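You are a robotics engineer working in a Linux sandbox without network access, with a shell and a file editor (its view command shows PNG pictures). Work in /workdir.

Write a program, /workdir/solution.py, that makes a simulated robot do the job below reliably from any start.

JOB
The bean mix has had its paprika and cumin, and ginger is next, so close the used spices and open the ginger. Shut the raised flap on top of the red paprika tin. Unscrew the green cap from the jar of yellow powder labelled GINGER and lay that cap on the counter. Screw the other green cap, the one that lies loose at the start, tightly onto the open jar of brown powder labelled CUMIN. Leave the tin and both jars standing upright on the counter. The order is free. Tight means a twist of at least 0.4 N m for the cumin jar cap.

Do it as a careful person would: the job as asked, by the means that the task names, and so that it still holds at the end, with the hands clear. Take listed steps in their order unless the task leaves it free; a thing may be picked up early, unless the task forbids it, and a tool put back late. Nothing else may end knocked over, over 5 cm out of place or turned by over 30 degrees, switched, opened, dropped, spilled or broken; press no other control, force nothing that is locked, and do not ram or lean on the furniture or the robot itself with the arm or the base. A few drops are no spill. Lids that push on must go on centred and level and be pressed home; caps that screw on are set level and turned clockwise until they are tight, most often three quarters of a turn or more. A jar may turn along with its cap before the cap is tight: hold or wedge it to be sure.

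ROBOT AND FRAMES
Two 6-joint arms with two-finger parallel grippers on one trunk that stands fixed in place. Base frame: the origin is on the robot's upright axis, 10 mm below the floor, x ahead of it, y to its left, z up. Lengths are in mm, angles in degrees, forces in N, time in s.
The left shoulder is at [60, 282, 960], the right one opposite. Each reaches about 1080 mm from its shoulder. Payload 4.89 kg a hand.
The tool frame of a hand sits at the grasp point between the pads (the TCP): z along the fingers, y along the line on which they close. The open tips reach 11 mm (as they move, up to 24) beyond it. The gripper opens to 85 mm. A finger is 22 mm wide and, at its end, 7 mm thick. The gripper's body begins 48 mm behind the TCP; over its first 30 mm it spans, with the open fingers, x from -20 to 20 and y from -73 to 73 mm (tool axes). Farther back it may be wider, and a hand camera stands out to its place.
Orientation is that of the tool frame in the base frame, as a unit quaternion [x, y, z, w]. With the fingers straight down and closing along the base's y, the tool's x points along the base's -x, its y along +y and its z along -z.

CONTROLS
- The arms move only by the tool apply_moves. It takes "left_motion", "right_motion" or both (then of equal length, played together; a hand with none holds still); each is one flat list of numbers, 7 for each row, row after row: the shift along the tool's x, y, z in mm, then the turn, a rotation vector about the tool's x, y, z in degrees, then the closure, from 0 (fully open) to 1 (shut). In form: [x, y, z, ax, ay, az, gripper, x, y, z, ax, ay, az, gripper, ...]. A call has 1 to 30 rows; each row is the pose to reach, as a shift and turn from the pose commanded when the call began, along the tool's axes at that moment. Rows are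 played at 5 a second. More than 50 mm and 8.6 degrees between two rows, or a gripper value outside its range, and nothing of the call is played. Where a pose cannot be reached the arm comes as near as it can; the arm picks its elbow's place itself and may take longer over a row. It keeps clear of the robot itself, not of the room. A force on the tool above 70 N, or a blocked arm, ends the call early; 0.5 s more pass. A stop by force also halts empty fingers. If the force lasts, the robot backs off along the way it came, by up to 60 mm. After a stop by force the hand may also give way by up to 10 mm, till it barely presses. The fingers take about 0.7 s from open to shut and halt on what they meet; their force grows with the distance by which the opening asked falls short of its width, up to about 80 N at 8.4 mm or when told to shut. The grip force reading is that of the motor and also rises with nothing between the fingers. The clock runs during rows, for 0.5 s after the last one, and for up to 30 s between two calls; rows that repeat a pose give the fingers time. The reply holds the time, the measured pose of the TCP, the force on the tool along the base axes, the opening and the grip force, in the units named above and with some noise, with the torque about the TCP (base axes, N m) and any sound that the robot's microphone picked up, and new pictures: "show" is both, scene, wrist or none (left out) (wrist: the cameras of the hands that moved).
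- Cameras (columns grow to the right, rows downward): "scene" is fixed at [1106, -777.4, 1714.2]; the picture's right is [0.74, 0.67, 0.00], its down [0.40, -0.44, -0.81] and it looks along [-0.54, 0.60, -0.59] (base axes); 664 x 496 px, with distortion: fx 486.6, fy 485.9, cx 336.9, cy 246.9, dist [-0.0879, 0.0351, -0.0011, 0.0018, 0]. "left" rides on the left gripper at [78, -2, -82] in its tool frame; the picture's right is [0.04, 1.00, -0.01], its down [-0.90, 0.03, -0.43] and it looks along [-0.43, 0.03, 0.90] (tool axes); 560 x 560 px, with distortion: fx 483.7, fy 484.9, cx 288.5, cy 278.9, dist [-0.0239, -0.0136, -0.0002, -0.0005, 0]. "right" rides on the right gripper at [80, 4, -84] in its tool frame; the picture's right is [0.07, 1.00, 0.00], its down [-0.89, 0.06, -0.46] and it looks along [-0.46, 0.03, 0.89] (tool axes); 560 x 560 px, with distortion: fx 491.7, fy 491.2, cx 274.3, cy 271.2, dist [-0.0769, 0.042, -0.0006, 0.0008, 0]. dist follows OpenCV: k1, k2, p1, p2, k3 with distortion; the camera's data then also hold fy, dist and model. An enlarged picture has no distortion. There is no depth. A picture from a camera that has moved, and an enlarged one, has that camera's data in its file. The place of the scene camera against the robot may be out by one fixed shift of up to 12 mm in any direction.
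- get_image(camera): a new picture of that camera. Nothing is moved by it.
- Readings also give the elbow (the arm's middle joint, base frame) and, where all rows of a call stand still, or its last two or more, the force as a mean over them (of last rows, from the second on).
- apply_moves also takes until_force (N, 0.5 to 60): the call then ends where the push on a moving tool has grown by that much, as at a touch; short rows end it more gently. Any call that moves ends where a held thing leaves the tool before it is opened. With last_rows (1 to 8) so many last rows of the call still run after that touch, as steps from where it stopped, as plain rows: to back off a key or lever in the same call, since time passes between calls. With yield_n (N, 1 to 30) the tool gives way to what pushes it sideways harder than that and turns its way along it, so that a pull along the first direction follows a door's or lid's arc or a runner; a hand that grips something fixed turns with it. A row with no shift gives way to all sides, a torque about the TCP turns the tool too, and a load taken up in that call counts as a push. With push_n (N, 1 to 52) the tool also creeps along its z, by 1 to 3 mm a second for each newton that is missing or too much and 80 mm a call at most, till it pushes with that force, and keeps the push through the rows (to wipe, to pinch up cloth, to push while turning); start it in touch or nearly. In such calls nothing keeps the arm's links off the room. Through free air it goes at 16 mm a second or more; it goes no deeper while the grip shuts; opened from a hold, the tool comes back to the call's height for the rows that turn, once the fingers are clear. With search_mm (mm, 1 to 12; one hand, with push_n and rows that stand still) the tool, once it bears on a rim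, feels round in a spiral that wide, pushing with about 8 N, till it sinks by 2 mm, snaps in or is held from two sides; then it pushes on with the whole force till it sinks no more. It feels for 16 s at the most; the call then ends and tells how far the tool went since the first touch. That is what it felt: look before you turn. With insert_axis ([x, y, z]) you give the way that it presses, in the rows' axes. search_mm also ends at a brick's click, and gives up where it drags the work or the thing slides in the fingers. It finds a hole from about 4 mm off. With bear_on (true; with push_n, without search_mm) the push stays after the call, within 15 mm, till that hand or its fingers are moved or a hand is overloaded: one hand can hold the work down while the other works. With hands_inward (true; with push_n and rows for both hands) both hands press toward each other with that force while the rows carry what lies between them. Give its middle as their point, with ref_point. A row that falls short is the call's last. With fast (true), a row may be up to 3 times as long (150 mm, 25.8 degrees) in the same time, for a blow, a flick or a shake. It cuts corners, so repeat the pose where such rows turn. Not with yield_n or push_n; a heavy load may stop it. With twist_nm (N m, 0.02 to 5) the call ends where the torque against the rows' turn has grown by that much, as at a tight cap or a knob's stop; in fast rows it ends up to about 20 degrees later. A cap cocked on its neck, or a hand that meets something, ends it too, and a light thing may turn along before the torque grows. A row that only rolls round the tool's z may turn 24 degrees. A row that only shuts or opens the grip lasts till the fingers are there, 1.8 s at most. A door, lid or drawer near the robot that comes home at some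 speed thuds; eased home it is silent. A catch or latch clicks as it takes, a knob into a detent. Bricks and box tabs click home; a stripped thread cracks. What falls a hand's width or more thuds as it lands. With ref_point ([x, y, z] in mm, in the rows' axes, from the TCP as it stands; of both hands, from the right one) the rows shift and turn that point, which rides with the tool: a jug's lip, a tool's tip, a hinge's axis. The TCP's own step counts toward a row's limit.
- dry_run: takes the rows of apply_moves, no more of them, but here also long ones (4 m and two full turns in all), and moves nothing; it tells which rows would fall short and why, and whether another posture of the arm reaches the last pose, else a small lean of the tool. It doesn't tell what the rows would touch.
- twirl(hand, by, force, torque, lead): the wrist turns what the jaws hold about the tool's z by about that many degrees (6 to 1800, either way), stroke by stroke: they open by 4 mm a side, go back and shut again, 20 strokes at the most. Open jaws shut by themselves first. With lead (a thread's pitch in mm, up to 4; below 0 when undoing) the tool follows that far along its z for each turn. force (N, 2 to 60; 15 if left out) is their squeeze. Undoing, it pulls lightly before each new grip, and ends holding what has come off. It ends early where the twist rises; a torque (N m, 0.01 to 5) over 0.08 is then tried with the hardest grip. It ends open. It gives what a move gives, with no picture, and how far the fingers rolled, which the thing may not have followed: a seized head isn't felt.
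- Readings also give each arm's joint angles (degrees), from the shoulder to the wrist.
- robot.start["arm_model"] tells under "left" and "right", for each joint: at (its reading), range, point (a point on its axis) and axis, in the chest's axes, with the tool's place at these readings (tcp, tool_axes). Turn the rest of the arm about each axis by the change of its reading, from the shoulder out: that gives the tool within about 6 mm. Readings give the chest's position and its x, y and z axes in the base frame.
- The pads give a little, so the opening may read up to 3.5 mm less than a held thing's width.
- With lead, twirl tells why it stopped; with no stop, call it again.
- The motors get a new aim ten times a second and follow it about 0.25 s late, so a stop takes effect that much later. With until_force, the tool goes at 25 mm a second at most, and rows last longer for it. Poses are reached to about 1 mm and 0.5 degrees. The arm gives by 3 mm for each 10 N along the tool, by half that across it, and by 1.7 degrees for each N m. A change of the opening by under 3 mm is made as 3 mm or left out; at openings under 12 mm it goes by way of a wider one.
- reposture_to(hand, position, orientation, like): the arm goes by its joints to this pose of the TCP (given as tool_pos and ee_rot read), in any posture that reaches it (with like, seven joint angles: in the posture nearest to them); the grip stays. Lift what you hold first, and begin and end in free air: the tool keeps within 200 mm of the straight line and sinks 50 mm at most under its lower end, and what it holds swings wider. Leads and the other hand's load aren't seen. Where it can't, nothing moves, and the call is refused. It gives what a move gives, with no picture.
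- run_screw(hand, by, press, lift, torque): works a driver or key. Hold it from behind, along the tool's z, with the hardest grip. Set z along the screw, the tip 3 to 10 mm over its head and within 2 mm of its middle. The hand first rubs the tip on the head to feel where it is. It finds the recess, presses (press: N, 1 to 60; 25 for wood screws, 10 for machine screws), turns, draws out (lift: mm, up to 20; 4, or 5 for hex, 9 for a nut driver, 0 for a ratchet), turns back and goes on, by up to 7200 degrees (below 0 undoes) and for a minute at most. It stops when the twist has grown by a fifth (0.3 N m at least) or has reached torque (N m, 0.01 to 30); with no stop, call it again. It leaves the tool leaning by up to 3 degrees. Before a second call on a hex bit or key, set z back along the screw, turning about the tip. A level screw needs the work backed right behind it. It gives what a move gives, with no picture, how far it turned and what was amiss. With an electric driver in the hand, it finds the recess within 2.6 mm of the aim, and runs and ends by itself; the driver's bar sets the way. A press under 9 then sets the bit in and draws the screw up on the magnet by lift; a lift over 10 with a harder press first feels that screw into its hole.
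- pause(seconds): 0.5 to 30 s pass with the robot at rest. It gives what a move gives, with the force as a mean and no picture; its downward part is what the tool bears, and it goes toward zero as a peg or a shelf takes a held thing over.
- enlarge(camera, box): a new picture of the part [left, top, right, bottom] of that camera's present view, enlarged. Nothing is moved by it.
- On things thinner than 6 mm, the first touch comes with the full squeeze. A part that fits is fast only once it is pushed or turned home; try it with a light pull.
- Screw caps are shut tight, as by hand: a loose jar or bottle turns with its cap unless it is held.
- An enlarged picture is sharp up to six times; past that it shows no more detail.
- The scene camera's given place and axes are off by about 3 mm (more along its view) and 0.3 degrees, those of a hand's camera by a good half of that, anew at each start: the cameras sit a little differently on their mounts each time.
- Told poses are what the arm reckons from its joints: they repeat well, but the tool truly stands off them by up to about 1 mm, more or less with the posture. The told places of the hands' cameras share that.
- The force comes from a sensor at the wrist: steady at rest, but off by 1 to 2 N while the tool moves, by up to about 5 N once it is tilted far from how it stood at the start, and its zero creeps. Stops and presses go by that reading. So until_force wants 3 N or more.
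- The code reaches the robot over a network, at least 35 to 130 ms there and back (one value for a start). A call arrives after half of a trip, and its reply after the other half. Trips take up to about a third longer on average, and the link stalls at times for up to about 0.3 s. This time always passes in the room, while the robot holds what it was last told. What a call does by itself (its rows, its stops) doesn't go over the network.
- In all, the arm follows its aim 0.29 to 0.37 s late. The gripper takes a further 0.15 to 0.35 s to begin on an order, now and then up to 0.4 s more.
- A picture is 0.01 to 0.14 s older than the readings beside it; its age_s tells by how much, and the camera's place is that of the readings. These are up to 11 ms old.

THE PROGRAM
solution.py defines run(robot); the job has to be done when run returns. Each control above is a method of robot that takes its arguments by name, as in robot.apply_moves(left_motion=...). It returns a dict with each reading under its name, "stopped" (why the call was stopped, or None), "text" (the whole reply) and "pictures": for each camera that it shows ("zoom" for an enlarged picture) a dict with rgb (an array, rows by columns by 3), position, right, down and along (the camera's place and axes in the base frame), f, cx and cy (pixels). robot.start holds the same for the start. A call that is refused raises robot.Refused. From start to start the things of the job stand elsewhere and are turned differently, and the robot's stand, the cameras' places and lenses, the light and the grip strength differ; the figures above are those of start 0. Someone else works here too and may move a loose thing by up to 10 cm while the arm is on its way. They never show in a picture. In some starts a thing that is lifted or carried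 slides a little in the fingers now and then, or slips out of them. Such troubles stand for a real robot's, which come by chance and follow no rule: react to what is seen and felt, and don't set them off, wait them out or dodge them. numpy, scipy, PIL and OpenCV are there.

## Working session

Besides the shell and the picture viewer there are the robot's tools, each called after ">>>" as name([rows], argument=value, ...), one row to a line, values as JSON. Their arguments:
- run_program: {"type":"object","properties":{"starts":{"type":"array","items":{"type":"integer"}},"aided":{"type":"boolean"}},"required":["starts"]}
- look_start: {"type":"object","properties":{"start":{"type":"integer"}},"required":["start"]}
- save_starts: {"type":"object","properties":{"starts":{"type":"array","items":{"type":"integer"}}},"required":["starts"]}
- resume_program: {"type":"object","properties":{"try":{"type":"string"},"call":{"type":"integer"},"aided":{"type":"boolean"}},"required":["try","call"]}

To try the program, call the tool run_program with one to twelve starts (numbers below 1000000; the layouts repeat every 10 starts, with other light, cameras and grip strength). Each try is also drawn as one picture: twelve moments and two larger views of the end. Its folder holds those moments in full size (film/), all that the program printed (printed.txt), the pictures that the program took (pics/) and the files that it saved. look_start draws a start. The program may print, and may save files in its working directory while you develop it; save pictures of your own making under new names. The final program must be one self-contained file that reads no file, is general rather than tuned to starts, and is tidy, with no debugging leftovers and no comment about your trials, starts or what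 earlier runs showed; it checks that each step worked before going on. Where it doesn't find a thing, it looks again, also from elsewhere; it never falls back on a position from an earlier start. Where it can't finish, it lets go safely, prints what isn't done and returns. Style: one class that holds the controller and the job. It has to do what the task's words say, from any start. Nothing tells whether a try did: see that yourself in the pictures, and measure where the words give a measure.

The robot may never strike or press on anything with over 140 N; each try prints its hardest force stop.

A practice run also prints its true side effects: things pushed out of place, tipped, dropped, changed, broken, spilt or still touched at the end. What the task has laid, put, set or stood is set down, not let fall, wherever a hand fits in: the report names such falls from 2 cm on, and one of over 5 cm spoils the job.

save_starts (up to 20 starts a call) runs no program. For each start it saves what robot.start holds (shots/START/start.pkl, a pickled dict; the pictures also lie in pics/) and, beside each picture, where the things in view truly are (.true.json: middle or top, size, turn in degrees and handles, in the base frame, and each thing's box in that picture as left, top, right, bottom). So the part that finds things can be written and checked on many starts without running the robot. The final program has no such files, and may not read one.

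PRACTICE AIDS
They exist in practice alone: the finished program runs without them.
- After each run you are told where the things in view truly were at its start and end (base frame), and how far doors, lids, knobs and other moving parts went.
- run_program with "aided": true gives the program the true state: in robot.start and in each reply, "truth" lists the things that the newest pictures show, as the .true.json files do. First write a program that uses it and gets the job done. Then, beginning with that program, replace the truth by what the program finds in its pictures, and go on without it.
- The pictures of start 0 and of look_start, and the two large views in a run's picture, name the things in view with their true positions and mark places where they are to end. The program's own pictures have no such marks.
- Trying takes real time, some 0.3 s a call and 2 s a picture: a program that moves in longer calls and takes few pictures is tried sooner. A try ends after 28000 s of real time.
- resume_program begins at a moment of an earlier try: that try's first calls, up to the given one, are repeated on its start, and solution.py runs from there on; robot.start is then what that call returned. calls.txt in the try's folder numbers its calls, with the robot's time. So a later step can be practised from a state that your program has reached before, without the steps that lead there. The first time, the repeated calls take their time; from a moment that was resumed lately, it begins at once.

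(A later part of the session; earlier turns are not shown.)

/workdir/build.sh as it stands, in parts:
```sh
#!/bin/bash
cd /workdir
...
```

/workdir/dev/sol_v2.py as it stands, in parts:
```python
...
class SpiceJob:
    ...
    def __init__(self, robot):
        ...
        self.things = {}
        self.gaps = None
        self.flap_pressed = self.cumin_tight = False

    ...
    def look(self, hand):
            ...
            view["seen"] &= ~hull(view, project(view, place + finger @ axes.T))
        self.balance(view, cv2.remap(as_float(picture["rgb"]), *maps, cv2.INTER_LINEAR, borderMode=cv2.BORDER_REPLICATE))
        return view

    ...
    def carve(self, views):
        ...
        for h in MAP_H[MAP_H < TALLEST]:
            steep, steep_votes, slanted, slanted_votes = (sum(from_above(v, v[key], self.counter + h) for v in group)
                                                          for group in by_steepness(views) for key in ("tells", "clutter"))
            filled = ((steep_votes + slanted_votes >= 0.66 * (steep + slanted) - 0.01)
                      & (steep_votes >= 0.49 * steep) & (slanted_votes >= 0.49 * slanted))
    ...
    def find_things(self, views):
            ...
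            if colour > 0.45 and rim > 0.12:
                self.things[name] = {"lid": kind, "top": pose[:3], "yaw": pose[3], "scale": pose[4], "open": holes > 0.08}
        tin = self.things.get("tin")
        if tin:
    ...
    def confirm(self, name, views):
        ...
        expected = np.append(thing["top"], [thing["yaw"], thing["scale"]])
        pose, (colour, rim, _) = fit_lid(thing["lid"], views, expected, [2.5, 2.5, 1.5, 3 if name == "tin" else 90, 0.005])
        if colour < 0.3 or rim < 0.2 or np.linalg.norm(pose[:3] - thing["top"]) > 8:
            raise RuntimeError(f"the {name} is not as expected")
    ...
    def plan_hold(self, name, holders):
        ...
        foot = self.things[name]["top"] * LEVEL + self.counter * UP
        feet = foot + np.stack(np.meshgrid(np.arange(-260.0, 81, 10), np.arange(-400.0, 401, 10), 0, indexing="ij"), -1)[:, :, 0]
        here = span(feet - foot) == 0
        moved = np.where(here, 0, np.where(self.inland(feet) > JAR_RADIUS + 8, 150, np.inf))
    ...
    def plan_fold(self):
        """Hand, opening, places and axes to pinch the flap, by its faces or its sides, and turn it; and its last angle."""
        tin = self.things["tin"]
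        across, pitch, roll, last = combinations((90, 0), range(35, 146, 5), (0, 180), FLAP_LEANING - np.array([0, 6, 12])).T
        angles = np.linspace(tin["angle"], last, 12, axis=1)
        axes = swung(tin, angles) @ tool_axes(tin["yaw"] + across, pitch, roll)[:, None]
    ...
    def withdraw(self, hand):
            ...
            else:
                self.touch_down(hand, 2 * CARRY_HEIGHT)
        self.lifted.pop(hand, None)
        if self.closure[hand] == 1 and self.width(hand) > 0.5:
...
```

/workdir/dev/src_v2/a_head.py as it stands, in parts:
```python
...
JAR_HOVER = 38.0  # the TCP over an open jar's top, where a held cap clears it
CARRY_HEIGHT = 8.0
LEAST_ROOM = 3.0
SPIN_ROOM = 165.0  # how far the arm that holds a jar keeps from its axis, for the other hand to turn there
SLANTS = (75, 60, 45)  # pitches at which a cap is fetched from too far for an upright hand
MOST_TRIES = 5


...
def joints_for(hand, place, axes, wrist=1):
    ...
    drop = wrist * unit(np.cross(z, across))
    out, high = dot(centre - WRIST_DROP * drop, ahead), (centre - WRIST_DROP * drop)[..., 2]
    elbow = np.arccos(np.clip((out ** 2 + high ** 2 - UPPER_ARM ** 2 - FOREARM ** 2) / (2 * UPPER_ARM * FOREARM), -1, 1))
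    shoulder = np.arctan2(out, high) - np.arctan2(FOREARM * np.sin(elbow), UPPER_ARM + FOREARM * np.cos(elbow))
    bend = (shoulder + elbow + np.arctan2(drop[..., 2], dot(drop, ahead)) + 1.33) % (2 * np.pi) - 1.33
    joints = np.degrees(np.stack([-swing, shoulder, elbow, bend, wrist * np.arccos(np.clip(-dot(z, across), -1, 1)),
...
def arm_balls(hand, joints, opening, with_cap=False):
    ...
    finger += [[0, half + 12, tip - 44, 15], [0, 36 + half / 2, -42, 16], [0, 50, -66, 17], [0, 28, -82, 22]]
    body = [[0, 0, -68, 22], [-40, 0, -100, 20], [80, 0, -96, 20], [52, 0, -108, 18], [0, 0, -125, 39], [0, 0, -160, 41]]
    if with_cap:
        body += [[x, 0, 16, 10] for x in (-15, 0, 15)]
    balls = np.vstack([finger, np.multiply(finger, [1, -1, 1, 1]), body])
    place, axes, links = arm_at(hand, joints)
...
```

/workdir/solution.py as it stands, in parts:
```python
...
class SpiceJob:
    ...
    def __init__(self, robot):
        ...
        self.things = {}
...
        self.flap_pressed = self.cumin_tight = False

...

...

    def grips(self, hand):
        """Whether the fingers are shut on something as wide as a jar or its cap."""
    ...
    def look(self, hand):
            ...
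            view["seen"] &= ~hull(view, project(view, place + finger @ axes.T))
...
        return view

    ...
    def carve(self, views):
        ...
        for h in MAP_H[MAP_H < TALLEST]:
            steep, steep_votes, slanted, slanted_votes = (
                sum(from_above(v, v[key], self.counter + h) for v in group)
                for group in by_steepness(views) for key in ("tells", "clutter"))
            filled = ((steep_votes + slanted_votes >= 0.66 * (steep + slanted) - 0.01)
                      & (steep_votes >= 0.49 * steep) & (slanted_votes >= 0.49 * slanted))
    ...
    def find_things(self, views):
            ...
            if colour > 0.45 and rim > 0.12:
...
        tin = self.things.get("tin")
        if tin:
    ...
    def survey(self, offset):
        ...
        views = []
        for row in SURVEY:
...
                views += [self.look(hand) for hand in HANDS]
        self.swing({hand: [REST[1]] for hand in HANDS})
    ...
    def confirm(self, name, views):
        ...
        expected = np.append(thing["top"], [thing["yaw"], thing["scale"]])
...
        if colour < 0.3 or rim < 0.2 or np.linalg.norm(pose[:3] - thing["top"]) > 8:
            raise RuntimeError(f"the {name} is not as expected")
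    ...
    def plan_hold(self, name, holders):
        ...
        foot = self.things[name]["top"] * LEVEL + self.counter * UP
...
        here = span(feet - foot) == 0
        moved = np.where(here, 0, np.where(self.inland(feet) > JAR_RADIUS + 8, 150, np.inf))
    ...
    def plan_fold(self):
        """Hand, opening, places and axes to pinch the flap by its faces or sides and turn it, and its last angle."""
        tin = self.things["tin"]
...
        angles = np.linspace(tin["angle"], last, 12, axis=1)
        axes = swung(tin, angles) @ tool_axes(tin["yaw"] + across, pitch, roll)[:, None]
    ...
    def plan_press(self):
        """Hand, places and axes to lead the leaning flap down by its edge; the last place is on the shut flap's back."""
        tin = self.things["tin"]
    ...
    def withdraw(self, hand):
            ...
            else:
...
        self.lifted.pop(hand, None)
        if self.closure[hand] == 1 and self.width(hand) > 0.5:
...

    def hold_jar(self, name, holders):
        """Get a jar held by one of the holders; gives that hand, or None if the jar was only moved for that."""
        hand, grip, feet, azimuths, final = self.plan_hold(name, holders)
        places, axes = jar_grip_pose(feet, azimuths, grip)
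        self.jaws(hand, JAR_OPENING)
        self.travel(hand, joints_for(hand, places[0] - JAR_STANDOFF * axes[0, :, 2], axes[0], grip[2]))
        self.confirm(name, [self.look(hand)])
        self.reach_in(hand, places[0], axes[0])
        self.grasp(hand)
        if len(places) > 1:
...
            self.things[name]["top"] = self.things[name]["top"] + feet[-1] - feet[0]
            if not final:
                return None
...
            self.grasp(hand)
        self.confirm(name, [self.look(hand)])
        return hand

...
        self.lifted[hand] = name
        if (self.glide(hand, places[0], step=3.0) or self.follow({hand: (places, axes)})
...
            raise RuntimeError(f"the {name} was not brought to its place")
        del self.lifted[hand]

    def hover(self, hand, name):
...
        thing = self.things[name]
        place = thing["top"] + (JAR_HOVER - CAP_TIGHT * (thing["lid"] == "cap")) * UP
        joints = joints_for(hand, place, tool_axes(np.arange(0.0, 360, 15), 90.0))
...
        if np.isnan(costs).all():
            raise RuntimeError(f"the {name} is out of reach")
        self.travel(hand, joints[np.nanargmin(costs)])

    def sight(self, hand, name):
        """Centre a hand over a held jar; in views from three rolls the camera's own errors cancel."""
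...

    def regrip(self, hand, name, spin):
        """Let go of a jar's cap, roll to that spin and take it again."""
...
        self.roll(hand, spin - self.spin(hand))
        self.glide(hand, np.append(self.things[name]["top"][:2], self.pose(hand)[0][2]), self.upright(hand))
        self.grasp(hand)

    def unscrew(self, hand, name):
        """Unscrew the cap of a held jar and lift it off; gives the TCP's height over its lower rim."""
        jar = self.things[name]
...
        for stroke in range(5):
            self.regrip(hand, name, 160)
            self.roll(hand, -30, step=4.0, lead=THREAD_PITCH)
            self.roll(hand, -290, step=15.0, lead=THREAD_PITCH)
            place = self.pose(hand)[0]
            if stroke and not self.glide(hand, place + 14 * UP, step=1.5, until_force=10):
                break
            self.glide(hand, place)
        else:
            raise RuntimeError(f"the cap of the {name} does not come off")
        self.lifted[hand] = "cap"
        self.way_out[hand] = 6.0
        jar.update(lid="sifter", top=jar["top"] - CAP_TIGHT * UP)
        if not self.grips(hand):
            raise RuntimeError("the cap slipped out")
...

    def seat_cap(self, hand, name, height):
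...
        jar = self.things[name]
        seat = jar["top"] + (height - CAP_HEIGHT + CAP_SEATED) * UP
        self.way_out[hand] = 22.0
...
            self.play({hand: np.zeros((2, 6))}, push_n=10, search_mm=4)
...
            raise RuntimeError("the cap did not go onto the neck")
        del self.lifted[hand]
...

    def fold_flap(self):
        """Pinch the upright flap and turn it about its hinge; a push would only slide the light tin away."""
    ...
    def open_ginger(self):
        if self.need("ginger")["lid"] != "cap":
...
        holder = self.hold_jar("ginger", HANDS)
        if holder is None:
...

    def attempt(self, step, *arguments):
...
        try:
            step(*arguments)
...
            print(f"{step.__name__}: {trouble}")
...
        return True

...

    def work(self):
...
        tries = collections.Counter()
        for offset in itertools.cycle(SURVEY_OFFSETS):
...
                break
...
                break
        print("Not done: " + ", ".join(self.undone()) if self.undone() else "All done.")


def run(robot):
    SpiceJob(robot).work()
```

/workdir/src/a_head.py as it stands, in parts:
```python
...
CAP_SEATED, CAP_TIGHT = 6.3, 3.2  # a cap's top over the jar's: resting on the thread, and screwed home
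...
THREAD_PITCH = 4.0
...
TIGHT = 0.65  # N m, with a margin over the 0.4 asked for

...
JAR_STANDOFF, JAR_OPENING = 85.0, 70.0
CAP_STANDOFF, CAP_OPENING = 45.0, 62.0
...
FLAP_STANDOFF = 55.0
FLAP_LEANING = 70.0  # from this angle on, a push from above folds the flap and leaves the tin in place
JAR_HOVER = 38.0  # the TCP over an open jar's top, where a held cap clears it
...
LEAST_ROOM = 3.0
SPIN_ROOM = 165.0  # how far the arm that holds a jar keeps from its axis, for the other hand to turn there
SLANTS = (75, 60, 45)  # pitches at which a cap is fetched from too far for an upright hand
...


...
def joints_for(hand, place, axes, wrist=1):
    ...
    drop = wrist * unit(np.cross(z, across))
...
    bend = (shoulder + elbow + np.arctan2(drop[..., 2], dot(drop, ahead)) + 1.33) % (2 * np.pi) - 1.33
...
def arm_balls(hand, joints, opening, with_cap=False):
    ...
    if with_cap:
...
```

```bash
cd /workdir && diff -r src dev/src_v2 && cat > dev/e20.py <<'EOF'
exec(open('/workdir/dev/ed.py').read())
# constants
sub(A,"CARRY_HEIGHT = 8.0\n","CARRY_HEIGHT = 15.0\n")
sub(A,"MOST_TRIES = 5\n","MOST_TRIES = 7\n")
sub(A,"THREAD_PITCH = 4.0\n","CAP_GRIP = 10.6  # the TCP over the top of a cap that it turns\nTHREAD_PITCH = 4.0\nLEAST_TURN = 180.0  # a cap that binds sooner sits cocked\n")
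sub(A,"""    out, high = dot(centre - WRIST_DROP * drop, ahead), (centre - WRIST_DROP * drop)[..., 2]
    elbow = np.arccos(np.clip((out ** 2 + high ** 2 - UPPER_ARM ** 2 - FOREARM ** 2) / (2 * UPPER_ARM * FOREARM), -1, 1))
    shoulder = np.arctan2(out, high) - np.arctan2(FOREARM * np.sin(elbow), UPPER_ARM + FOREARM * np.cos(elbow))
""","""    knuckle = centre - WRIST_DROP * drop
    stretch = (dot(knuckle, knuckle) - UPPER_ARM ** 2 - FOREARM ** 2 - WRIST_OFFSET ** 2) / (2 * UPPER_ARM * FOREARM)
    elbow = np.arccos(np.clip(stretch, -1, 1))
    shoulder = (np.arctan2(dot(knuckle, ahead), knuckle[..., 2])
                - np.arctan2(FOREARM * np.sin(elbow), UPPER_ARM + FOREARM * np.cos(elbow)))
""")
sub(A,"""    body = [[0, 0, -68, 22], [-40, 0, -100, 20], [80, 0, -96, 20], [52, 0, -108, 18], [0, 0, -125, 39], [0, 0, -160, 41]]
""","""    body = [[0, 0, -68, 22], [-40, 0, -100, 20], [0, 0, -125, 39], [0, 0, -160, 41]]
    camera = [[80, 0, -96, 20], [52, 0, -108, 18]]
""")
sub(A,"np.multiply(finger, [1, -1, 1, 1]), body])","np.multiply(finger, [1, -1, 1, 1]), body, camera])")
sub(B,"        self.gaps = None\n","        self.gaps = np.zeros((1, 1, 1))  # no space counts as free before it is seen\n")
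# seeing
sub(C,"""        self.balance(view, cv2.remap(as_float(picture["rgb"]), *maps, cv2.INTER_LINEAR, borderMode=cv2.BORDER_REPLICATE))
""","""        rgb = cv2.remap(as_float(picture["rgb"]), *maps, cv2.INTER_LINEAR, borderMode=cv2.BORDER_REPLICATE)
        self.balance(view, rgb)
""")
sub(C,"""            steep, steep_votes, slanted, slanted_votes = (sum(from_above(v, v[key], self.counter + h) for v in group)
                                                          for group in by_steepness(views) for key in ("tells", "clutter"))
""","""            steep, steep_votes, slanted, slanted_votes = (
                sum(from_above(v, v[key], self.counter + h) for v in group)
                for group in by_steepness(views) for key in ("tells", "clutter"))
""")
sub(C,"""                self.things[name] = {"lid": kind, "top": pose[:3], "yaw": pose[3], "scale": pose[4], "open": holes > 0.08}
""","""                self.things[name] = dict(lid=kind, top=pose[:3], yaw=pose[3], scale=pose[4], open=holes > 0.08)
""")
sub(C,"""        for row in SURVEY:
            for poses in zip(row, row[::-1]):
                self.swing({hand: [survey_joints(np.add(pose, [*offset, 0, 0, 0]))] for hand, pose in zip(HANDS, poses)})
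""","""        for row in SURVEY:
            stops = [survey_joints(np.add(pose, [*offset, 0, 0, 0])) for pose in row]
            for left, right in zip(stops, stops[::-1]):
                self.swing({"left": [left], "right": [right]})
""")
sub(C,"""        pose, (colour, rim, _) = fit_lid(thing["lid"], views, expected, [2.5, 2.5, 1.5, 3 if name == "tin" else 90, 0.005])
""","""        spread = [2.5, 2.5, 1.5, 3 if name == "tin" else 90, 0.005]
        pose, (colour, rim, _) = fit_lid(thing["lid"], views, expected, spread)
""")
# planning
sub(D,"""        feet = foot + np.stack(np.meshgrid(np.arange(-260.0, 81, 10), np.arange(-400.0, 401, 10), 0, indexing="ij"), -1)[:, :, 0]
""","""        ahead, aside = np.arange(-260.0, 81, 10), np.arange(-400.0, 401, 10)
        feet = foot + combinations(ahead, aside, [0]).reshape(len(ahead), len(aside), 3)
""")
sub(D,"""        \"\"\"Hand, opening, places and axes to pinch the flap, by its faces or its sides, and turn it; and its last angle.\"\"\"
        tin = self.things["tin"]
        across, pitch, roll, last = combinations((90, 0), range(35, 146, 5), (0, 180), FLAP_LEANING - np.array([0, 6, 12])).T
""","""        \"\"\"Hand, opening, places and axes to pinch the flap by its faces or sides and turn it, and its last angle.\"\"\"
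        tin = self.things["tin"]
        across, pitch, roll, beyond = combinations((90, 0), range(35, 146, 5), (0, 180), (0, 6, 12)).T
        last = FLAP_LEANING - beyond
""")
# handling
between(E,"    def hold_jar(self","    def sight(self",'''    def hold_jar(self, name, holders):
        """Get a jar held by one of the holders; gives that hand, or None if the jar was only moved for that."""
        hand, grip, feet, azimuths, final = self.plan_hold(name, holders)
        places, axes = jar_grip_pose(feet, azimuths, grip)
        self.jaws(hand, JAR_OPENING)
        self.travel(hand, joints_for(hand, places[0] - JAR_STANDOFF * axes[0, :, 2], axes[0], grip[2]))
        self.confirm(name, [self.look(hand)])
        self.reach_in(hand, places[0], axes[0])
        self.grasp(hand)
        if len(places) > 1:
            self.carry_jar(hand, name, places + CARRY_HEIGHT * UP, axes)
            self.things[name]["top"] = self.things[name]["top"] + feet[-1] - feet[0]
            if not final:
                return None
            self.jaws(hand, LOOSE_OPENING)
            self.glide(hand, places[-1], axes[-1])
            self.grasp(hand)
        self.confirm(name, [self.look(hand)])
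        return hand

    def carry_jar(self, hand, name, places, axes):
        """Lift a gripped jar to the first of the poses, carry it through them and set it down by feel."""
        self.lifted[hand] = name
        if (self.glide(hand, places[0], step=3.0) or self.follow({hand: (places, axes)})
                or not self.grips(hand) or not self.touch_down(hand, CARRY_HEIGHT + 10)):
            raise RuntimeError(f"the {name} was not brought to its place")
        del self.lifted[hand]

    def hover(self, hand, name):
        """Bring a hand upright over a held jar, rolled so that it has room."""
        thing = self.things[name]
        place = thing["top"] + (JAR_HOVER - CAP_TIGHT * (thing["lid"] == "cap")) * UP
        joints = joints_for(hand, place, tool_axes(np.arange(0.0, 360, 15), 90.0))
        room = self.room(hand, joints, self.width(hand), name)
        costs = np.abs(joints[:, 5] - self.joints(hand)[5]) / 20 - np.minimum(room, 30)
        if np.isnan(costs).all():
            raise RuntimeError(f"the {name} is out of reach")
        self.travel(hand, joints[np.nanargmin(costs)])

''')
sub(A,"CAP_STANDOFF, CAP_OPENING = 45.0, 62.0\n","CAP_STANDOFF, CAP_OPENING = 45.0, 62.0\nLOOSE_OPENING = 57.0  # just clear of a jar or its cap\n")
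between(E,"    def regrip(self","    def fold_flap(self",'''    def regrip(self, hand, name, spin):
        """Let go of a jar's cap, roll to that spin and take it again."""
        self.jaws(hand, LOOSE_OPENING)
        self.roll(hand, spin - self.spin(hand))
        self.glide(hand, np.append(self.things[name]["top"][:2], self.pose(hand)[0][2]), self.upright(hand))
        self.grasp(hand)

    def unscrew(self, hand, name):
        """Unscrew the cap of a held jar and lift it off; gives the TCP's height over its lower rim."""
        jar = self.things[name]
        self.reach_in(hand, jar["top"] + CAP_GRIP * UP, self.upright(hand))
        for stroke in range(5):
            self.regrip(hand, name, 160)
            self.roll(hand, -30, step=4.0, lead=THREAD_PITCH)
            self.roll(hand, -290, step=15.0, lead=THREAD_PITCH)
            place = self.pose(hand)[0]
            if stroke and not self.glide(hand, place + 14 * UP, step=1.5, until_force=10):
                break
            self.glide(hand, place)
        else:
            raise RuntimeError(f"the cap of the {name} does not come off")
        self.lifted[hand] = "cap"
        self.way_out[hand] = 6.0
        jar.update(lid="sifter", top=jar["top"] - CAP_TIGHT * UP)
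        if not self.grips(hand):
            raise RuntimeError("the cap slipped out")
        return CAP_GRIP + CAP_HEIGHT

    def seat_cap(self, hand, name, height):
        """Set the held cap level on the thread of a held jar and let it settle there."""
        jar = self.things[name]
        seat = jar["top"] + (height - CAP_HEIGHT + CAP_SEATED) * UP
        self.way_out[hand] = 22.0
        touched = (self.glide(hand, seat + 16 * UP, self.upright(hand), step=1.5, until_force=6)
                   or self.touch_down(hand, 25))
        if touched and self.pose(hand)[0][2] > seat[2] + 3:
            self.play({hand: np.zeros((2, 6))}, push_n=10, search_mm=4)
        excess = self.pose(hand)[0][2] - seat[2]
        if not touched or excess > 4 or not self.grips(hand):
            raise RuntimeError("the cap did not go onto the neck")
        del self.lifted[hand]
        jar.update(lid="cap", top=jar["top"] + CAP_TIGHT * UP)
        self.jaws(hand, LOOSE_OPENING)
        self.glide(hand, seat + np.clip(excess, -2, 2) * UP)

    def tighten(self, hand, name):
        """Turn the seated cap clockwise until the wrist feels that it is tight."""
        turned = 0.0
        for stroke in range(3):
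            self.regrip(hand, name, -165)
            idle = self.twist(hand)
            binds = (stroke == 0 and self.roll(hand, 220, step=10.0, lead=THREAD_PITCH, twist_nm=0.3)
                     or self.roll(hand, 140 - self.spin(hand), step=3.0, lead=THREAD_PITCH, twist_nm=0.3))
            turned += self.spin(hand) + 165
            if binds:
                break
        if turned < LEAST_TURN:
            raise RuntimeError("the cap sits cocked")
        for _ in range(30):
            self.play({hand: np.tile([0, 0, 0, 0, 0, 0.8], (3, 1))})
            if abs(self.twist(hand) - idle) >= TIGHT:
                return
        raise RuntimeError("the cap did not get tight")

''')
sub(B,'''    def grips(self, hand):''','''    def twist(self, hand):
        """The torque on a tool about the upright."""
        return self.now[hand + "_torque"][2]

    def grips(self, hand):''')
sub(E,"                self.touch_down(hand, 2 * CARRY_HEIGHT)\n        self.lifted","                self.touch_down(hand, CARRY_HEIGHT + 10)\n        self.lifted")
sub(E,'''        if self.need("ginger")["lid"] != "cap":
            self.need("cap")
''','''        if self.need("ginger")["lid"] != "cap":
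            raise RuntimeError("the ginger's cap is not in sight")
''')
between(E,"    def attempt(self","def run(robot)",'''    def attempt(self, step, *arguments):
        """Take a step; tells whether it went through."""
        try:
            step(*arguments)
        except (RuntimeError, ValueError, self.robot.Refused) as trouble:
            print(f"{step.__name__}: {trouble}")
            return False
        return True

    def clear_hands(self):
        """Withdraw both hands, last the one that holds a jar; tells whether they got to rest."""
        hands = sorted(HANDS, key=lambda hand: -self.joints(hand)[4])
        return all([self.attempt(self.withdraw, hand) or self.attempt(self.withdraw, hand) for hand in hands])

    def work(self):
        """Look, do the first part that is not done, clear the hands, and so on till a look shows all done."""
        tries = collections.Counter()
        for offset in itertools.cycle(SURVEY_OFFSETS):
            surveyed = self.attempt(self.survey, offset)
            steps = [step for step in self.undone().values() if tries[step] < MOST_TRIES]
            if not steps:
                break
            tries[steps[0]] += 1
            if surveyed:
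                self.attempt(steps[0])
            if not self.clear_hands():
                break
        print("Not done: " + ", ".join(self.undone()) if self.undone() else "All done.")


''')
EOF
cp solution.py dev/sol_v2.py; python dev/e20.py && ./build.sh && awk 'length>120 {print FILENAME": "FNR": "length}' solution.py; python -m pyflakes solution.py 2>&1 | head; cat > /tmp/cmp.py <<'EOF'
import numpy as np
a={}; b={}
exec(open('/workdir/dev/src_v2/a_head.py').read(),a); exec(open('/workdir/src/a_head.py').read(),b)
r=np.random.default_rng(0)
P=r.uniform([500,-500,900],[1100,600,1400],(20000,3)); ax=a['tool_axes'](r.uniform(-180,180,20000),r.uniform(0,140,20000),r.uniform(0,360,20000))
for h in ('left','right'):
  for w in (1,-1):
    x,y=a['joints_for'](h,P,ax,w),b['joints_for'](h,P,ax,w)
    print(h,w,np.isfinite(x[:,0]).sum(),(np.isfinite(x[:,0])!=np.isfinite(y[:,0])).sum(),np.nanmax(np.abs(x-y)))
EOF
python /tmp/cmp.py
```

```text
1257 solution.py
solution.py: 952: 121
python3.13: No module named pyflakes
left 1 6544 0 1.4210854715202004e-13
left -1 2095 0 1.687538997430238e-13
right 1 5528 0 1.4921397450962104e-13
right -1 1682 0 1.616484723854228e-13
```

```bash
cd /workdir && sed -n 952p solution.py && cat > dev/e21.py <<'EOF'
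exec(open('/workdir/dev/ed.py').read())
sub(D,"Hand, places and axes to lead the leaning flap down by its edge; the last place is on the shut flap's back.","Hand, places and axes to lead the leaning flap down by its edge; the last place is on the shut flap.")
EOF
python dev/e21.py && ./build.sh && awk 'length>120 {print FILENAME": "FNR": "length}' solution.py; python - <<'EOF'
import ast,re,collections
s=open('/workdir/solution.py').read(); t=ast.parse(s)
names=collections.Counter(re.findall(r'[A-Za-z_]\w*',s))
for n in ast.walk(t):
    if isinstance(n,ast.FunctionDef) and names[n.name]<2: print('unused def',n.name)
    if isinstance(n,ast.FunctionDef):
        st={x.id for x in ast.walk(n) if isinstance(x,ast.Name) and isinstance(x.ctx,ast.Store)}|{a.arg for a in n.args.args}
        ld={x.id for x in ast.walk(n) if isinstance(x,ast.Name) and isinstance(x.ctx,ast.Load)}
        if st-ld-{'_'}: print(n.name,st-ld-{'_'})
for n in t.body:
    if isinstance(n,ast.Assign):
        for x in ast.walk(n.targets[0]):
            if isinstance(x,ast.Name) and names[x.id]<2: print('unused const',x.id)
EOF
./build.sh dev
```

```text
        """Hand, places and axes to lead the leaning flap down by its edge; the last place is on the shut flap's back."""
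1257 solution.py
unused def run
unused def __init__
1308 solution.py
```

>>> run_program(starts=[35,39,49,50,51,52,53,54,55,56,57,58])

```text
start 35: the program ran to its end; ended at 449 s after 266 calls; force stops 0; side effects: none; picture: runs/016_start35/film.png
truly, at the start (base frame, mm): paprika tin sift flap middle [920.0, -138.0, 1002.0], turned to 70.0 degrees (shut 0.0, open 105.0); ginger jar middle [960.0, 11.0, 951.0], turned 11.0 degrees; cumin jar middle [939.0, 92.0, 951.0], turned 49.0 degrees; paprika tin pour flap middle [939.0, -157.0, 988.0], turned to -0.0 degrees (shut 0.0, open 105.0); paprika tin middle [926.0, -144.0, 944.0], turned -46.0 degrees; cumin jar cap middle [828.0, 273.0, 909.0], turned -84.0 degrees
truly, at the end (base frame, mm): paprika tin sift flap middle [913.0, -132.0, 988.0], turned to -0.0 degrees (shut 0.0, open 105.0); ginger jar middle [800.0, 31.0, 951.0], turned 12.0 degrees; cumin jar middle [840.0, 130.0, 951.0], turned 48.0 degrees
truly, parts that move: paprika tin sift flap turns from 0 (shut) to 105 (open) degrees: 70 at the start, -0 to 72.2 on the way, -0 at the end; paprika tin pour flap turns from 0 (shut) to 105 (open) degrees: -0 at the start, -0 to -0 on the way, -0 at the end; garlic grinder collar turns from 0 (shut) to 360 (open) degrees: -0 at the start, -0 to -0 on the way, -0 at the end; top drawer slides from 0 (shut) to 475 (open) mm: 0 at the start, 0 to 0 on the way, 0 at the end; pantry cupboard drawer slides from 0 (shut) to 475 (open) mm: 0 at the start, 0 to 0 on the way, 0 at the end; second drawer slides from 0 (shut) to 475 (open) mm: 0 at the start, 0 to 0 on the way, 0 at the end
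All done.

start 39: the program ran to its end; ended at 473 s after 275 calls; force stops 0; side effects: none; picture: runs/016_start39/film.png
truly, at the start (base frame, mm): paprika tin sift flap middle [857.0, -269.0, 1002.0], turned to 72.3 degrees (shut 0.0, open 105.0); ginger jar middle [821.0, -165.0, 952.0], turned 124.0 degrees; cumin jar middle [899.0, -78.0, 952.0], turned 36.0 degrees; ginger jar cap middle [821.0, -165.0, 998.0], turned 124.0 degrees; paprika tin pour flap middle [875.0, -289.0, 988.0], turned to -0.0 degrees (shut 0.0, open 105.0); paprika tin middle [862.0, -275.0, 944.0], turned -48.0 degrees
truly, at the end (base frame, mm): paprika tin sift flap middle [851.0, -261.0, 988.0], turned to -0.0 degrees (shut 0.0, open 105.0); ginger jar middle [821.0, -165.0, 952.0], turned 124.0 degrees; cumin jar middle [808.0, 41.0, 952.0], turned 58.0 degrees
truly, parts that move: paprika tin sift flap turns from 0 (shut) to 105 (open) degrees: 72.3 at the start, -0 to 74 on the way, -0 at the end; paprika tin pour flap turns from 0 (shut) to 105 (open) degrees: -0 at the start, -0 to -0 on the way, -0 at the end; garlic grinder collar turns from 0 (shut) to 360 (open) degrees: -0 at the start, -0 to -0 on the way, -0 at the end; top drawer slides from 0 (shut) to 475 (open) mm: 0 at the start, 0 to 0 on the way, 0 at the end; second drawer slides from 0 (shut) to 475 (open) mm: 0 at the start, 0 to 0 on the way, 0 at the end; crockery cupboard drawer slides from 0 (shut) to 475 (open) mm: 0 at the start, 0 to 0 on the way, 0 at the end
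All done.

start 49: the program ran to its end; ended at 458 s after 258 calls; force stops 0; side effects: none; picture: runs/016_start49/film.png
truly, at the start (base frame, mm): paprika tin sift flap middle [857.0, -269.0, 1002.0], turned to 72.3 degrees (shut 0.0, open 105.0); ginger jar middle [821.0, -165.0, 952.0], turned 125.0 degrees; cumin jar middle [899.0, -78.0, 952.0], turned 37.0 degrees; ginger jar cap middle [821.0, -165.0, 998.0], turned 125.0 degrees; paprika tin pour flap middle [875.0, -289.0, 988.0], turned to -0.0 degrees (shut 0.0, open 105.0); paprika tin middle [862.0, -275.0, 944.0], turned -48.0 degrees
truly, at the end (base frame, mm): paprika tin sift flap middle [849.0, -261.0, 988.0], turned to -0.0 degrees (shut 0.0, open 105.0); ginger jar middle [821.0, -165.0, 952.0], turned 124.0 degrees
truly, parts that move: paprika tin sift flap turns from 0 (shut) to 105 (open) degrees: 72.3 at the start, -0 to 74.3 on the way, -0 at the end; paprika tin pour flap turns from 0 (shut) to 105 (open) degrees: -0 at the start, -0 to -0 on the way, -0 at the end; garlic grinder collar turns from 0 (shut) to 360 (open) degrees: -0 at the start, -0 to -0 on the way, -0 at the end; top drawer slides from 0 (shut) to 475 (open) mm: 0 at the start, 0 to 0 on the way, 0 at the end; second drawer slides from 0 (shut) to 475 (open) mm: 0 at the start, 0 to 0 on the way, 0 at the end; pantry cupboard drawer slides from 0 (shut) to 475 (open) mm: 0 at the start, 0 to 0 on the way, 0 at the end; crockery cupboard drawer slides from 0 (shut) to 475 (open) mm: 0 at the start, 0 to 0 on the way, 0 at the end
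All done.

start 50: the program ran to its end; ended at 542 s after 310 calls; force stops 0; side effects: none; picture: runs/016_start50/film.png
truly, at the start (base frame, mm): paprika tin sift flap middle [861.0, -205.0, 1010.0], turned to 101.7 degrees (shut 0.0, open 105.0); ginger jar middle [749.0, 74.0, 960.0], turned -167.0 degrees; cumin jar middle [902.0, 216.0, 960.0], turned 154.0 degrees; ginger jar cap middle [749.0, 74.0, 1006.0], turned -167.0 degrees; cumin jar cap middle [802.0, 234.0, 917.0], turned -89.0 degrees; paprika tin pour flap middle [848.0, -220.0, 996.0], turned to -0.0 degrees (shut 0.0, open 105.0); paprika tin middle [860.0, -206.0, 952.0], turned -130.0 degrees
truly, at the end (base frame, mm): paprika tin sift flap middle [870.0, -193.0, 996.0], turned to -0.0 degrees (shut 0.0, open 105.0); ginger jar middle [750.0, 73.0, 960.0], turned -167.0 degrees; cumin jar middle [763.0, 334.0, 960.0], turned 158.0 degrees; cumin jar cap middle [763.0, 334.0, 1006.0], turned 14.0 degrees
truly, parts that move: paprika tin sift flap turns from 0 (shut) to 105 (open) degrees: 101.7 at the start, -0 to 103.9 on the way, -0 at the end; paprika tin pour flap turns from 0 (shut) to 105 (open) degrees: -0 at the start, -0 to -0 on the way, -0 at the end; garlic grinder collar turns from 0 (shut) to 360 (open) degrees: -0 at the start, -0 to -0 on the way, -0 at the end; pantry cupboard drawer slides from 0 (shut) to 475 (open) mm: 0 at the start, 0 to 0 on the way, 0 at the end; top drawer slides from 0 (shut) to 475 (open) mm: 0 at the start, 0 to 0 on the way, 0 at the end; second drawer slides from 0 (shut) to 475 (open) mm: 0 at the start, 0 to 0 on the way, 0 at the end
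All done.

start 51: the program ran to its end; ended at 465 s after 256 calls; force stops 0; side effects: none; picture: runs/016_start51/film.png
truly, at the start (base frame, mm): paprika tin sift flap middle [857.0, -268.0, 996.0], turned to 91.6 degrees (shut 0.0, open 105.0); ginger jar middle [852.0, -110.0, 945.0], turned 2.0 degrees; cumin jar middle [809.0, 20.0, 945.0], turned -175.0 degrees; paprika tin pour flap middle [875.0, -281.0, 981.0], turned to -0.0 degrees (shut 0.0, open 105.0); paprika tin middle [860.0, -270.0, 937.0], turned -36.0 degrees; ginger jar cap middle [852.0, -110.0, 991.0], turned 2.0 degrees
truly, at the end (base frame, mm): paprika tin sift flap middle [844.0, -261.0, 981.0], turned to -0.0 degrees (shut 0.0, open 105.0); ginger jar middle [852.0, -109.0, 945.0], turned 2.0 degrees; cumin jar middle [810.0, 19.0, 945.0], turned -175.0 degrees
truly, parts that move: paprika tin sift flap turns from 0 (shut) to 105 (open) degrees: 91.6 at the start, -0 to 93.9 on the way, -0 at the end; paprika tin pour flap turns from 0 (shut) to 105 (open) degrees: -0 at the start, -0 to -0 on the way, -0 at the end; garlic grinder collar turns from 0 (shut) to 360 (open) degrees: -0 at the start, -0 to -0 on the way, -0 at the end; top drawer slides from 0 (shut) to 475 (open) mm: 0 at the start, 0 to 0 on the way, 0 at the end; second drawer slides from 0 (shut) to 475 (open) mm: 0 at the start, 0 to 0 on the way, 0 at the end
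All done.

start 52: the program ran to its end; ended at 445 s after 263 calls; force stops 0; side effects: none; picture: runs/016_start52/film.png
truly, at the start (base frame, mm): paprika tin sift flap middle [840.0, -279.0, 1004.0], turned to 83.8 degrees (shut 0.0, open 105.0); ginger jar middle [727.0, -75.0, 953.0], turned -94.0 degrees; cumin jar middle [869.0, -30.0, 953.0], turned 59.0 degrees; ginger jar cap middle [727.0, -75.0, 999.0], turned -94.0 degrees; paprika tin pour flap middle [859.0, -294.0, 990.0], turned to -0.0 degrees (shut 0.0, open 105.0); cumin jar cap middle [823.0, 152.0, 911.0], turned -94.0 degrees; paprika tin middle [844.0, -282.0, 945.0], turned -39.0 degrees
truly, at the end (base frame, mm): paprika tin sift flap middle [829.0, -271.0, 990.0], turned to -0.0 degrees (shut 0.0, open 105.0); ginger jar middle [727.0, -75.0, 953.0], turned -94.0 degrees; cumin jar middle [782.0, 49.0, 953.0], turned 86.0 degrees
truly, parts that move: paprika tin sift flap turns from 0 (shut) to 105 (open) degrees: 83.8 at the start, -0 to 86.1 on the way, -0 at the end; paprika tin pour flap turns from 0 (shut) to 105 (open) degrees: -0 at the start, -0 to -0 on the way, -0 at the end; garlic grinder collar turns from 0 (shut) to 360 (open) degrees: -0 at the start, -0 to -0 on the way, -0 at the end; top drawer slides from 0 (shut) to 475 (open) mm: 0 at the start, 0 to 0 on the way, 0 at the end; second drawer slides from 0 (shut) to 475 (open) mm: 0 at the start, 0 to 0 on the way, 0 at the end; pantry cupboard drawer slides from 0 (shut) to 475 (open) mm: 0 at the start, 0 to 0 on the way, 0 at the end
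All done.

start 53: the program ran to its end; ended at 469 s after 269 calls; force stops 0; side effects: none; picture: runs/016_start53/film.png
truly, at the start (base frame, mm): paprika tin sift flap middle [881.0, -290.0, 996.0], turned to 98.6 degrees (shut 0.0, open 105.0); ginger jar middle [867.0, -121.0, 945.0], turned -48.0 degrees; cumin jar middle [781.0, -52.0, 945.0], turned 74.0 degrees; paprika tin pour flap middle [870.0, -307.0, 981.0], turned to -0.0 degrees (shut 0.0, open 105.0); paprika tin middle [880.0, -291.0, 937.0], turned -124.0 degrees; ginger jar cap middle [867.0, -121.0, 991.0], turned -48.0 degrees
truly, at the end (base frame, mm): paprika tin sift flap middle [889.0, -277.0, 981.0], turned to -0.0 degrees (shut 0.0, open 105.0); ginger jar middle [847.0, -142.0, 945.0], turned -48.0 degrees; cumin jar middle [801.0, 17.0, 945.0], turned 72.0 degrees
truly, parts that move: paprika tin sift flap turns from 0 (shut) to 105 (open) degrees: 98.6 at the start, -0 to 102.6 on the way, -0 at the end; paprika tin pour flap turns from 0 (shut) to 105 (open) degrees: -0 at the start, -0 to -0 on the way, -0 at the end; garlic grinder collar turns from 0 (shut) to 360 (open) degrees: -0 at the start, -0 to -0 on the way, -0 at the end; black pepper grinder collar turns from 0 (shut) to 360 (open) degrees: -0 at the start, -0 to -0 on the way, -0 at the end; top drawer slides from 0 (shut) to 475 (open) mm: 0 at the start, 0 to 0 on the way, 0 at the end; second drawer slides from 0 (shut) to 475 (open) mm: 0 at the start, 0 to 0 on the way, 0 at the end; pantry cupboard drawer slides from 0 (shut) to 475 (open) mm: 0 at the start, 0 to 0 on the way, 0 at the end
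All done.

start 54: the program ran to its end; ended at 464 s after 273 calls; force stops 0; side effects: none; picture: runs/016_start54/film.png
truly, at the start (base frame, mm): paprika tin sift flap middle [857.0, -271.0, 1010.0], turned to 102.5 degrees (shut 0.0, open 105.0); ginger jar middle [897.0, -87.0, 960.0], turned -91.0 degrees; cumin jar middle [807.0, 99.0, 960.0], turned 4.0 degrees; paprika tin pour flap middle [861.0, -290.0, 996.0], turned to -0.0 degrees (shut 0.0, open 105.0); paprika tin middle [857.0, -271.0, 952.0], turned -78.0 degrees; garlic grinder collar middle [901.0, -415.0, 1015.0], turned to 0.0 degrees (shut 0.0, open 360.0); garlic grinder middle [901.0, -415.0, 970.0], turned -152.0 degrees; cumin jar cap middle [875.0, 147.0, 917.0], turned -97.0 degrees; tumbler middle [874.0, 320.0, 955.0], turned 106.0 degrees
truly, at the end (base frame, mm): paprika tin sift flap middle [852.0, -252.0, 996.0], turned to -0.0 degrees (shut 0.0, open 105.0); ginger jar middle [818.0, -87.0, 960.0], turned -90.0 degrees; cumin jar middle [807.0, 58.0, 960.0], turned -3.0 degrees
truly, parts that move: paprika tin sift flap turns from 0 (shut) to 105 (open) degrees: 102.5 at the start, -0 to 104.1 on the way, -0 at the end; paprika tin pour flap turns from 0 (shut) to 105 (open) degrees: -0 at the start, -0 to -0 on the way, -0 at the end; garlic grinder collar turns from 0 (shut) to 360 (open) degrees: 0 at the start, 0 to 0 on the way, 0 at the end; black pepper grinder collar turns from 0 (shut) to 360 (open) degrees: 0 at the start, 0 to 0 on the way, 0 at the end; top drawer slides from 0 (shut) to 475 (open) mm: 0 at the start, 0 to 0 on the way, 0 at the end; second drawer slides from 0 (shut) to 475 (open) mm: 0 at the start, 0 to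 0 on the way, 0 at the end; third drawer slides from 0 (shut) to 475 (open) mm: 0 at the start, 0 to 0 on the way, 0 at the end
All done.

start 55: the program ran to its end; ended at 604 s after 339 calls; force stops 0; side effects: none; picture: runs/016_start55/film.png
truly, at the start (base frame, mm): paprika tin sift flap middle [920.0, -138.0, 1002.0], turned to 70.0 degrees (shut 0.0, open 105.0); ginger jar middle [960.0, 11.0, 951.0], turned 11.0 degrees; cumin jar middle [939.0, 92.0, 951.0], turned 49.0 degrees; cumin jar cap middle [828.0, 273.0, 909.0], turned -84.0 degrees; paprika tin pour flap middle [939.0, -157.0, 988.0], turned to -0.0 degrees (shut 0.0, open 105.0)
truly, at the end (base frame, mm): paprika tin sift flap middle [913.0, -131.0, 988.0], turned to -0.0 degrees (shut 0.0, open 105.0); ginger jar middle [801.0, 11.0, 951.0], turned 18.0 degrees; cumin jar middle [832.0, 107.0, 951.0], turned 48.0 degrees
truly, parts that move: paprika tin sift flap turns from 0 (shut) to 105 (open) degrees: 70 at the start, -0 to 70 on the way, -0 at the end; paprika tin pour flap turns from 0 (shut) to 105 (open) degrees: -0 at the start, -0 to -0 on the way, -0 at the end; garlic grinder collar turns from 0 (shut) to 360 (open) degrees: -0 at the start, -0 to -0 on the way, -0 at the end; top drawer slides from 0 (shut) to 475 (open) mm: 0 at the start, 0 to 0 on the way, 0 at the end; second drawer slides from 0 (shut) to 475 (open) mm: 0 at the start, 0 to 0 on the way, 0 at the end; pantry cupboard drawer slides from 0 (shut) to 475 (open) mm: 0 at the start, 0 to 0 on the way, 0 at the end
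close_cumin: the cap did not go onto the neck
All done.

start 56: the program ran to its end; ended at 455 s after 262 calls; force stops 0; side effects: none; picture: runs/016_start56/film.png
truly, at the start (base frame, mm): paprika tin sift flap middle [924.0, -123.0, 994.0], turned to 96.3 degrees (shut 0.0, open 105.0); ginger jar middle [796.0, -29.0, 943.0], turned 79.0 degrees; cumin jar middle [914.0, 119.0, 943.0], turned -148.0 degrees; cumin jar cap middle [845.0, 298.0, 901.0], turned -86.0 degrees; ginger jar cap middle [796.0, -29.0, 989.0], turned 79.0 degrees
truly, at the end (base frame, mm): paprika tin sift flap middle [926.0, -110.0, 979.0], turned to -0.0 degrees (shut 0.0, open 105.0); ginger jar middle [796.0, -29.0, 943.0], turned 79.0 degrees; cumin jar middle [845.0, 138.0, 943.0], turned -149.0 degrees
truly, parts that move: paprika tin sift flap turns from 0 (shut) to 105 (open) degrees: 96.3 at the start, -0 to 98.1 on the way, -0 at the end; paprika tin pour flap turns from 0 (shut) to 105 (open) degrees: -0 at the start, -0 to -0 on the way, -0 at the end; garlic grinder collar turns from 0 (shut) to 360 (open) degrees: -0 at the start, -0 to -0 on the way, -0 at the end; top drawer slides from 0 (shut) to 475 (open) mm: 0 at the start, 0 to 0 on the way, 0 at the end; black pepper grinder collar turns from 0 (shut) to 360 (open) degrees: 0 at the start, 0 to 0 on the way, 0 at the end; second drawer slides from 0 (shut) to 475 (open) mm: 0 at the start, 0 to 0 on the way, 0 at the end
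All done.

start 57: the program ran to its end; ended at 526 s after 310 calls; force stops 0; side effects: none; picture: runs/016_start57/film.png
truly, at the start (base frame, mm): paprika tin sift flap middle [926.0, -240.0, 998.0], turned to 78.2 degrees (shut 0.0, open 105.0); ginger jar middle [865.0, -110.0, 948.0], turned 31.0 degrees; cumin jar middle [954.0, 136.0, 948.0], turned -7.0 degrees; ginger jar cap middle [865.0, -110.0, 994.0], turned 31.0 degrees
truly, at the end (base frame, mm): paprika tin sift flap middle [916.0, -234.0, 984.0], turned to -0.0 degrees (shut 0.0, open 105.0); ginger jar middle [846.0, -131.0, 948.0], turned 24.0 degrees; cumin jar middle [824.0, 274.0, 948.0], turned -9.0 degrees; cumin jar cap middle [824.0, 274.0, 994.0], turned 9.0 degrees
truly, parts that move: paprika tin sift flap turns from 0 (shut) to 105 (open) degrees: 78.2 at the start, -0 to 80.1 on the way, -0 at the end; paprika tin pour flap turns from 0 (shut) to 105 (open) degrees: -0 at the start, -0 to -0 on the way, -0 at the end; garlic grinder collar turns from 0 (shut) to 360 (open) degrees: -0 at the start, -0 to -0 on the way, -0 at the end; top drawer slides from 0 (shut) to 475 (open) mm: 0 at the start, 0 to 0 on the way, 0 at the end; second drawer slides from 0 (shut) to 475 (open) mm: 0 at the start, 0 to 0 on the way, 0 at the end; pantry cupboard drawer slides from 0 (shut) to 475 (open) mm: 0 at the start, 0 to 0 on the way, 0 at the end
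All done.

start 58: the program ran to its end; ended at 445 s after 257 calls; force stops 0; side effects: none; picture: runs/016_start58/film.png
truly, at the start (base frame, mm): paprika tin sift flap middle [919.0, -235.0, 998.0], turned to 99.4 degrees (shut 0.0, open 105.0); ginger jar middle [843.0, -143.0, 947.0], turned -40.0 degrees; cumin jar middle [805.0, 111.0, 947.0], turned -154.0 degrees; ginger jar cap middle [843.0, -143.0, 993.0], turned -40.0 degrees; olive oil bottle middle [821.0, -427.0, 1040.0], turned -80.0 degrees
truly, at the end (base frame, mm): paprika tin sift flap middle [912.0, -221.0, 983.0], turned to -0.0 degrees (shut 0.0, open 105.0); ginger jar middle [842.0, -144.0, 947.0], turned -40.0 degrees; cumin jar middle [806.0, 111.0, 947.0], turned -154.0 degrees; lid middle [821.0, -427.0, 1178.0], turned -80.0 degrees; olive oil bottle middle [821.0, -427.0, 1040.0], turned -80.0 degrees
truly, parts that move: paprika tin sift flap turns from 0 (shut) to 105 (open) degrees: 99.4 at the start, -0 to 99.9 on the way, -0 at the end; paprika tin pour flap turns from 0 (shut) to 105 (open) degrees: -0 at the start, -0 to -0 on the way, -0 at the end; garlic grinder collar turns from 0 (shut) to 360 (open) degrees: -0 at the start, -0 to -0 on the way, -0 at the end; top drawer slides from 0 (shut) to 475 (open) mm: 0 at the start, 0 to 0 on the way, 0 at the end; second drawer slides from 0 (shut) to 475 (open) mm: 0 at the start, 0 to 0 on the way, 0 at the end; pantry cupboard drawer slides from 0 (shut) to 475 (open) mm: 0 at the start, 0 to 0 on the way, 0 at the end; crockery cupboard drawer slides from 0 (shut) to 475 (open) mm: 0 at the start, 0 to 0 on the way, 0 at the end
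All done.
```

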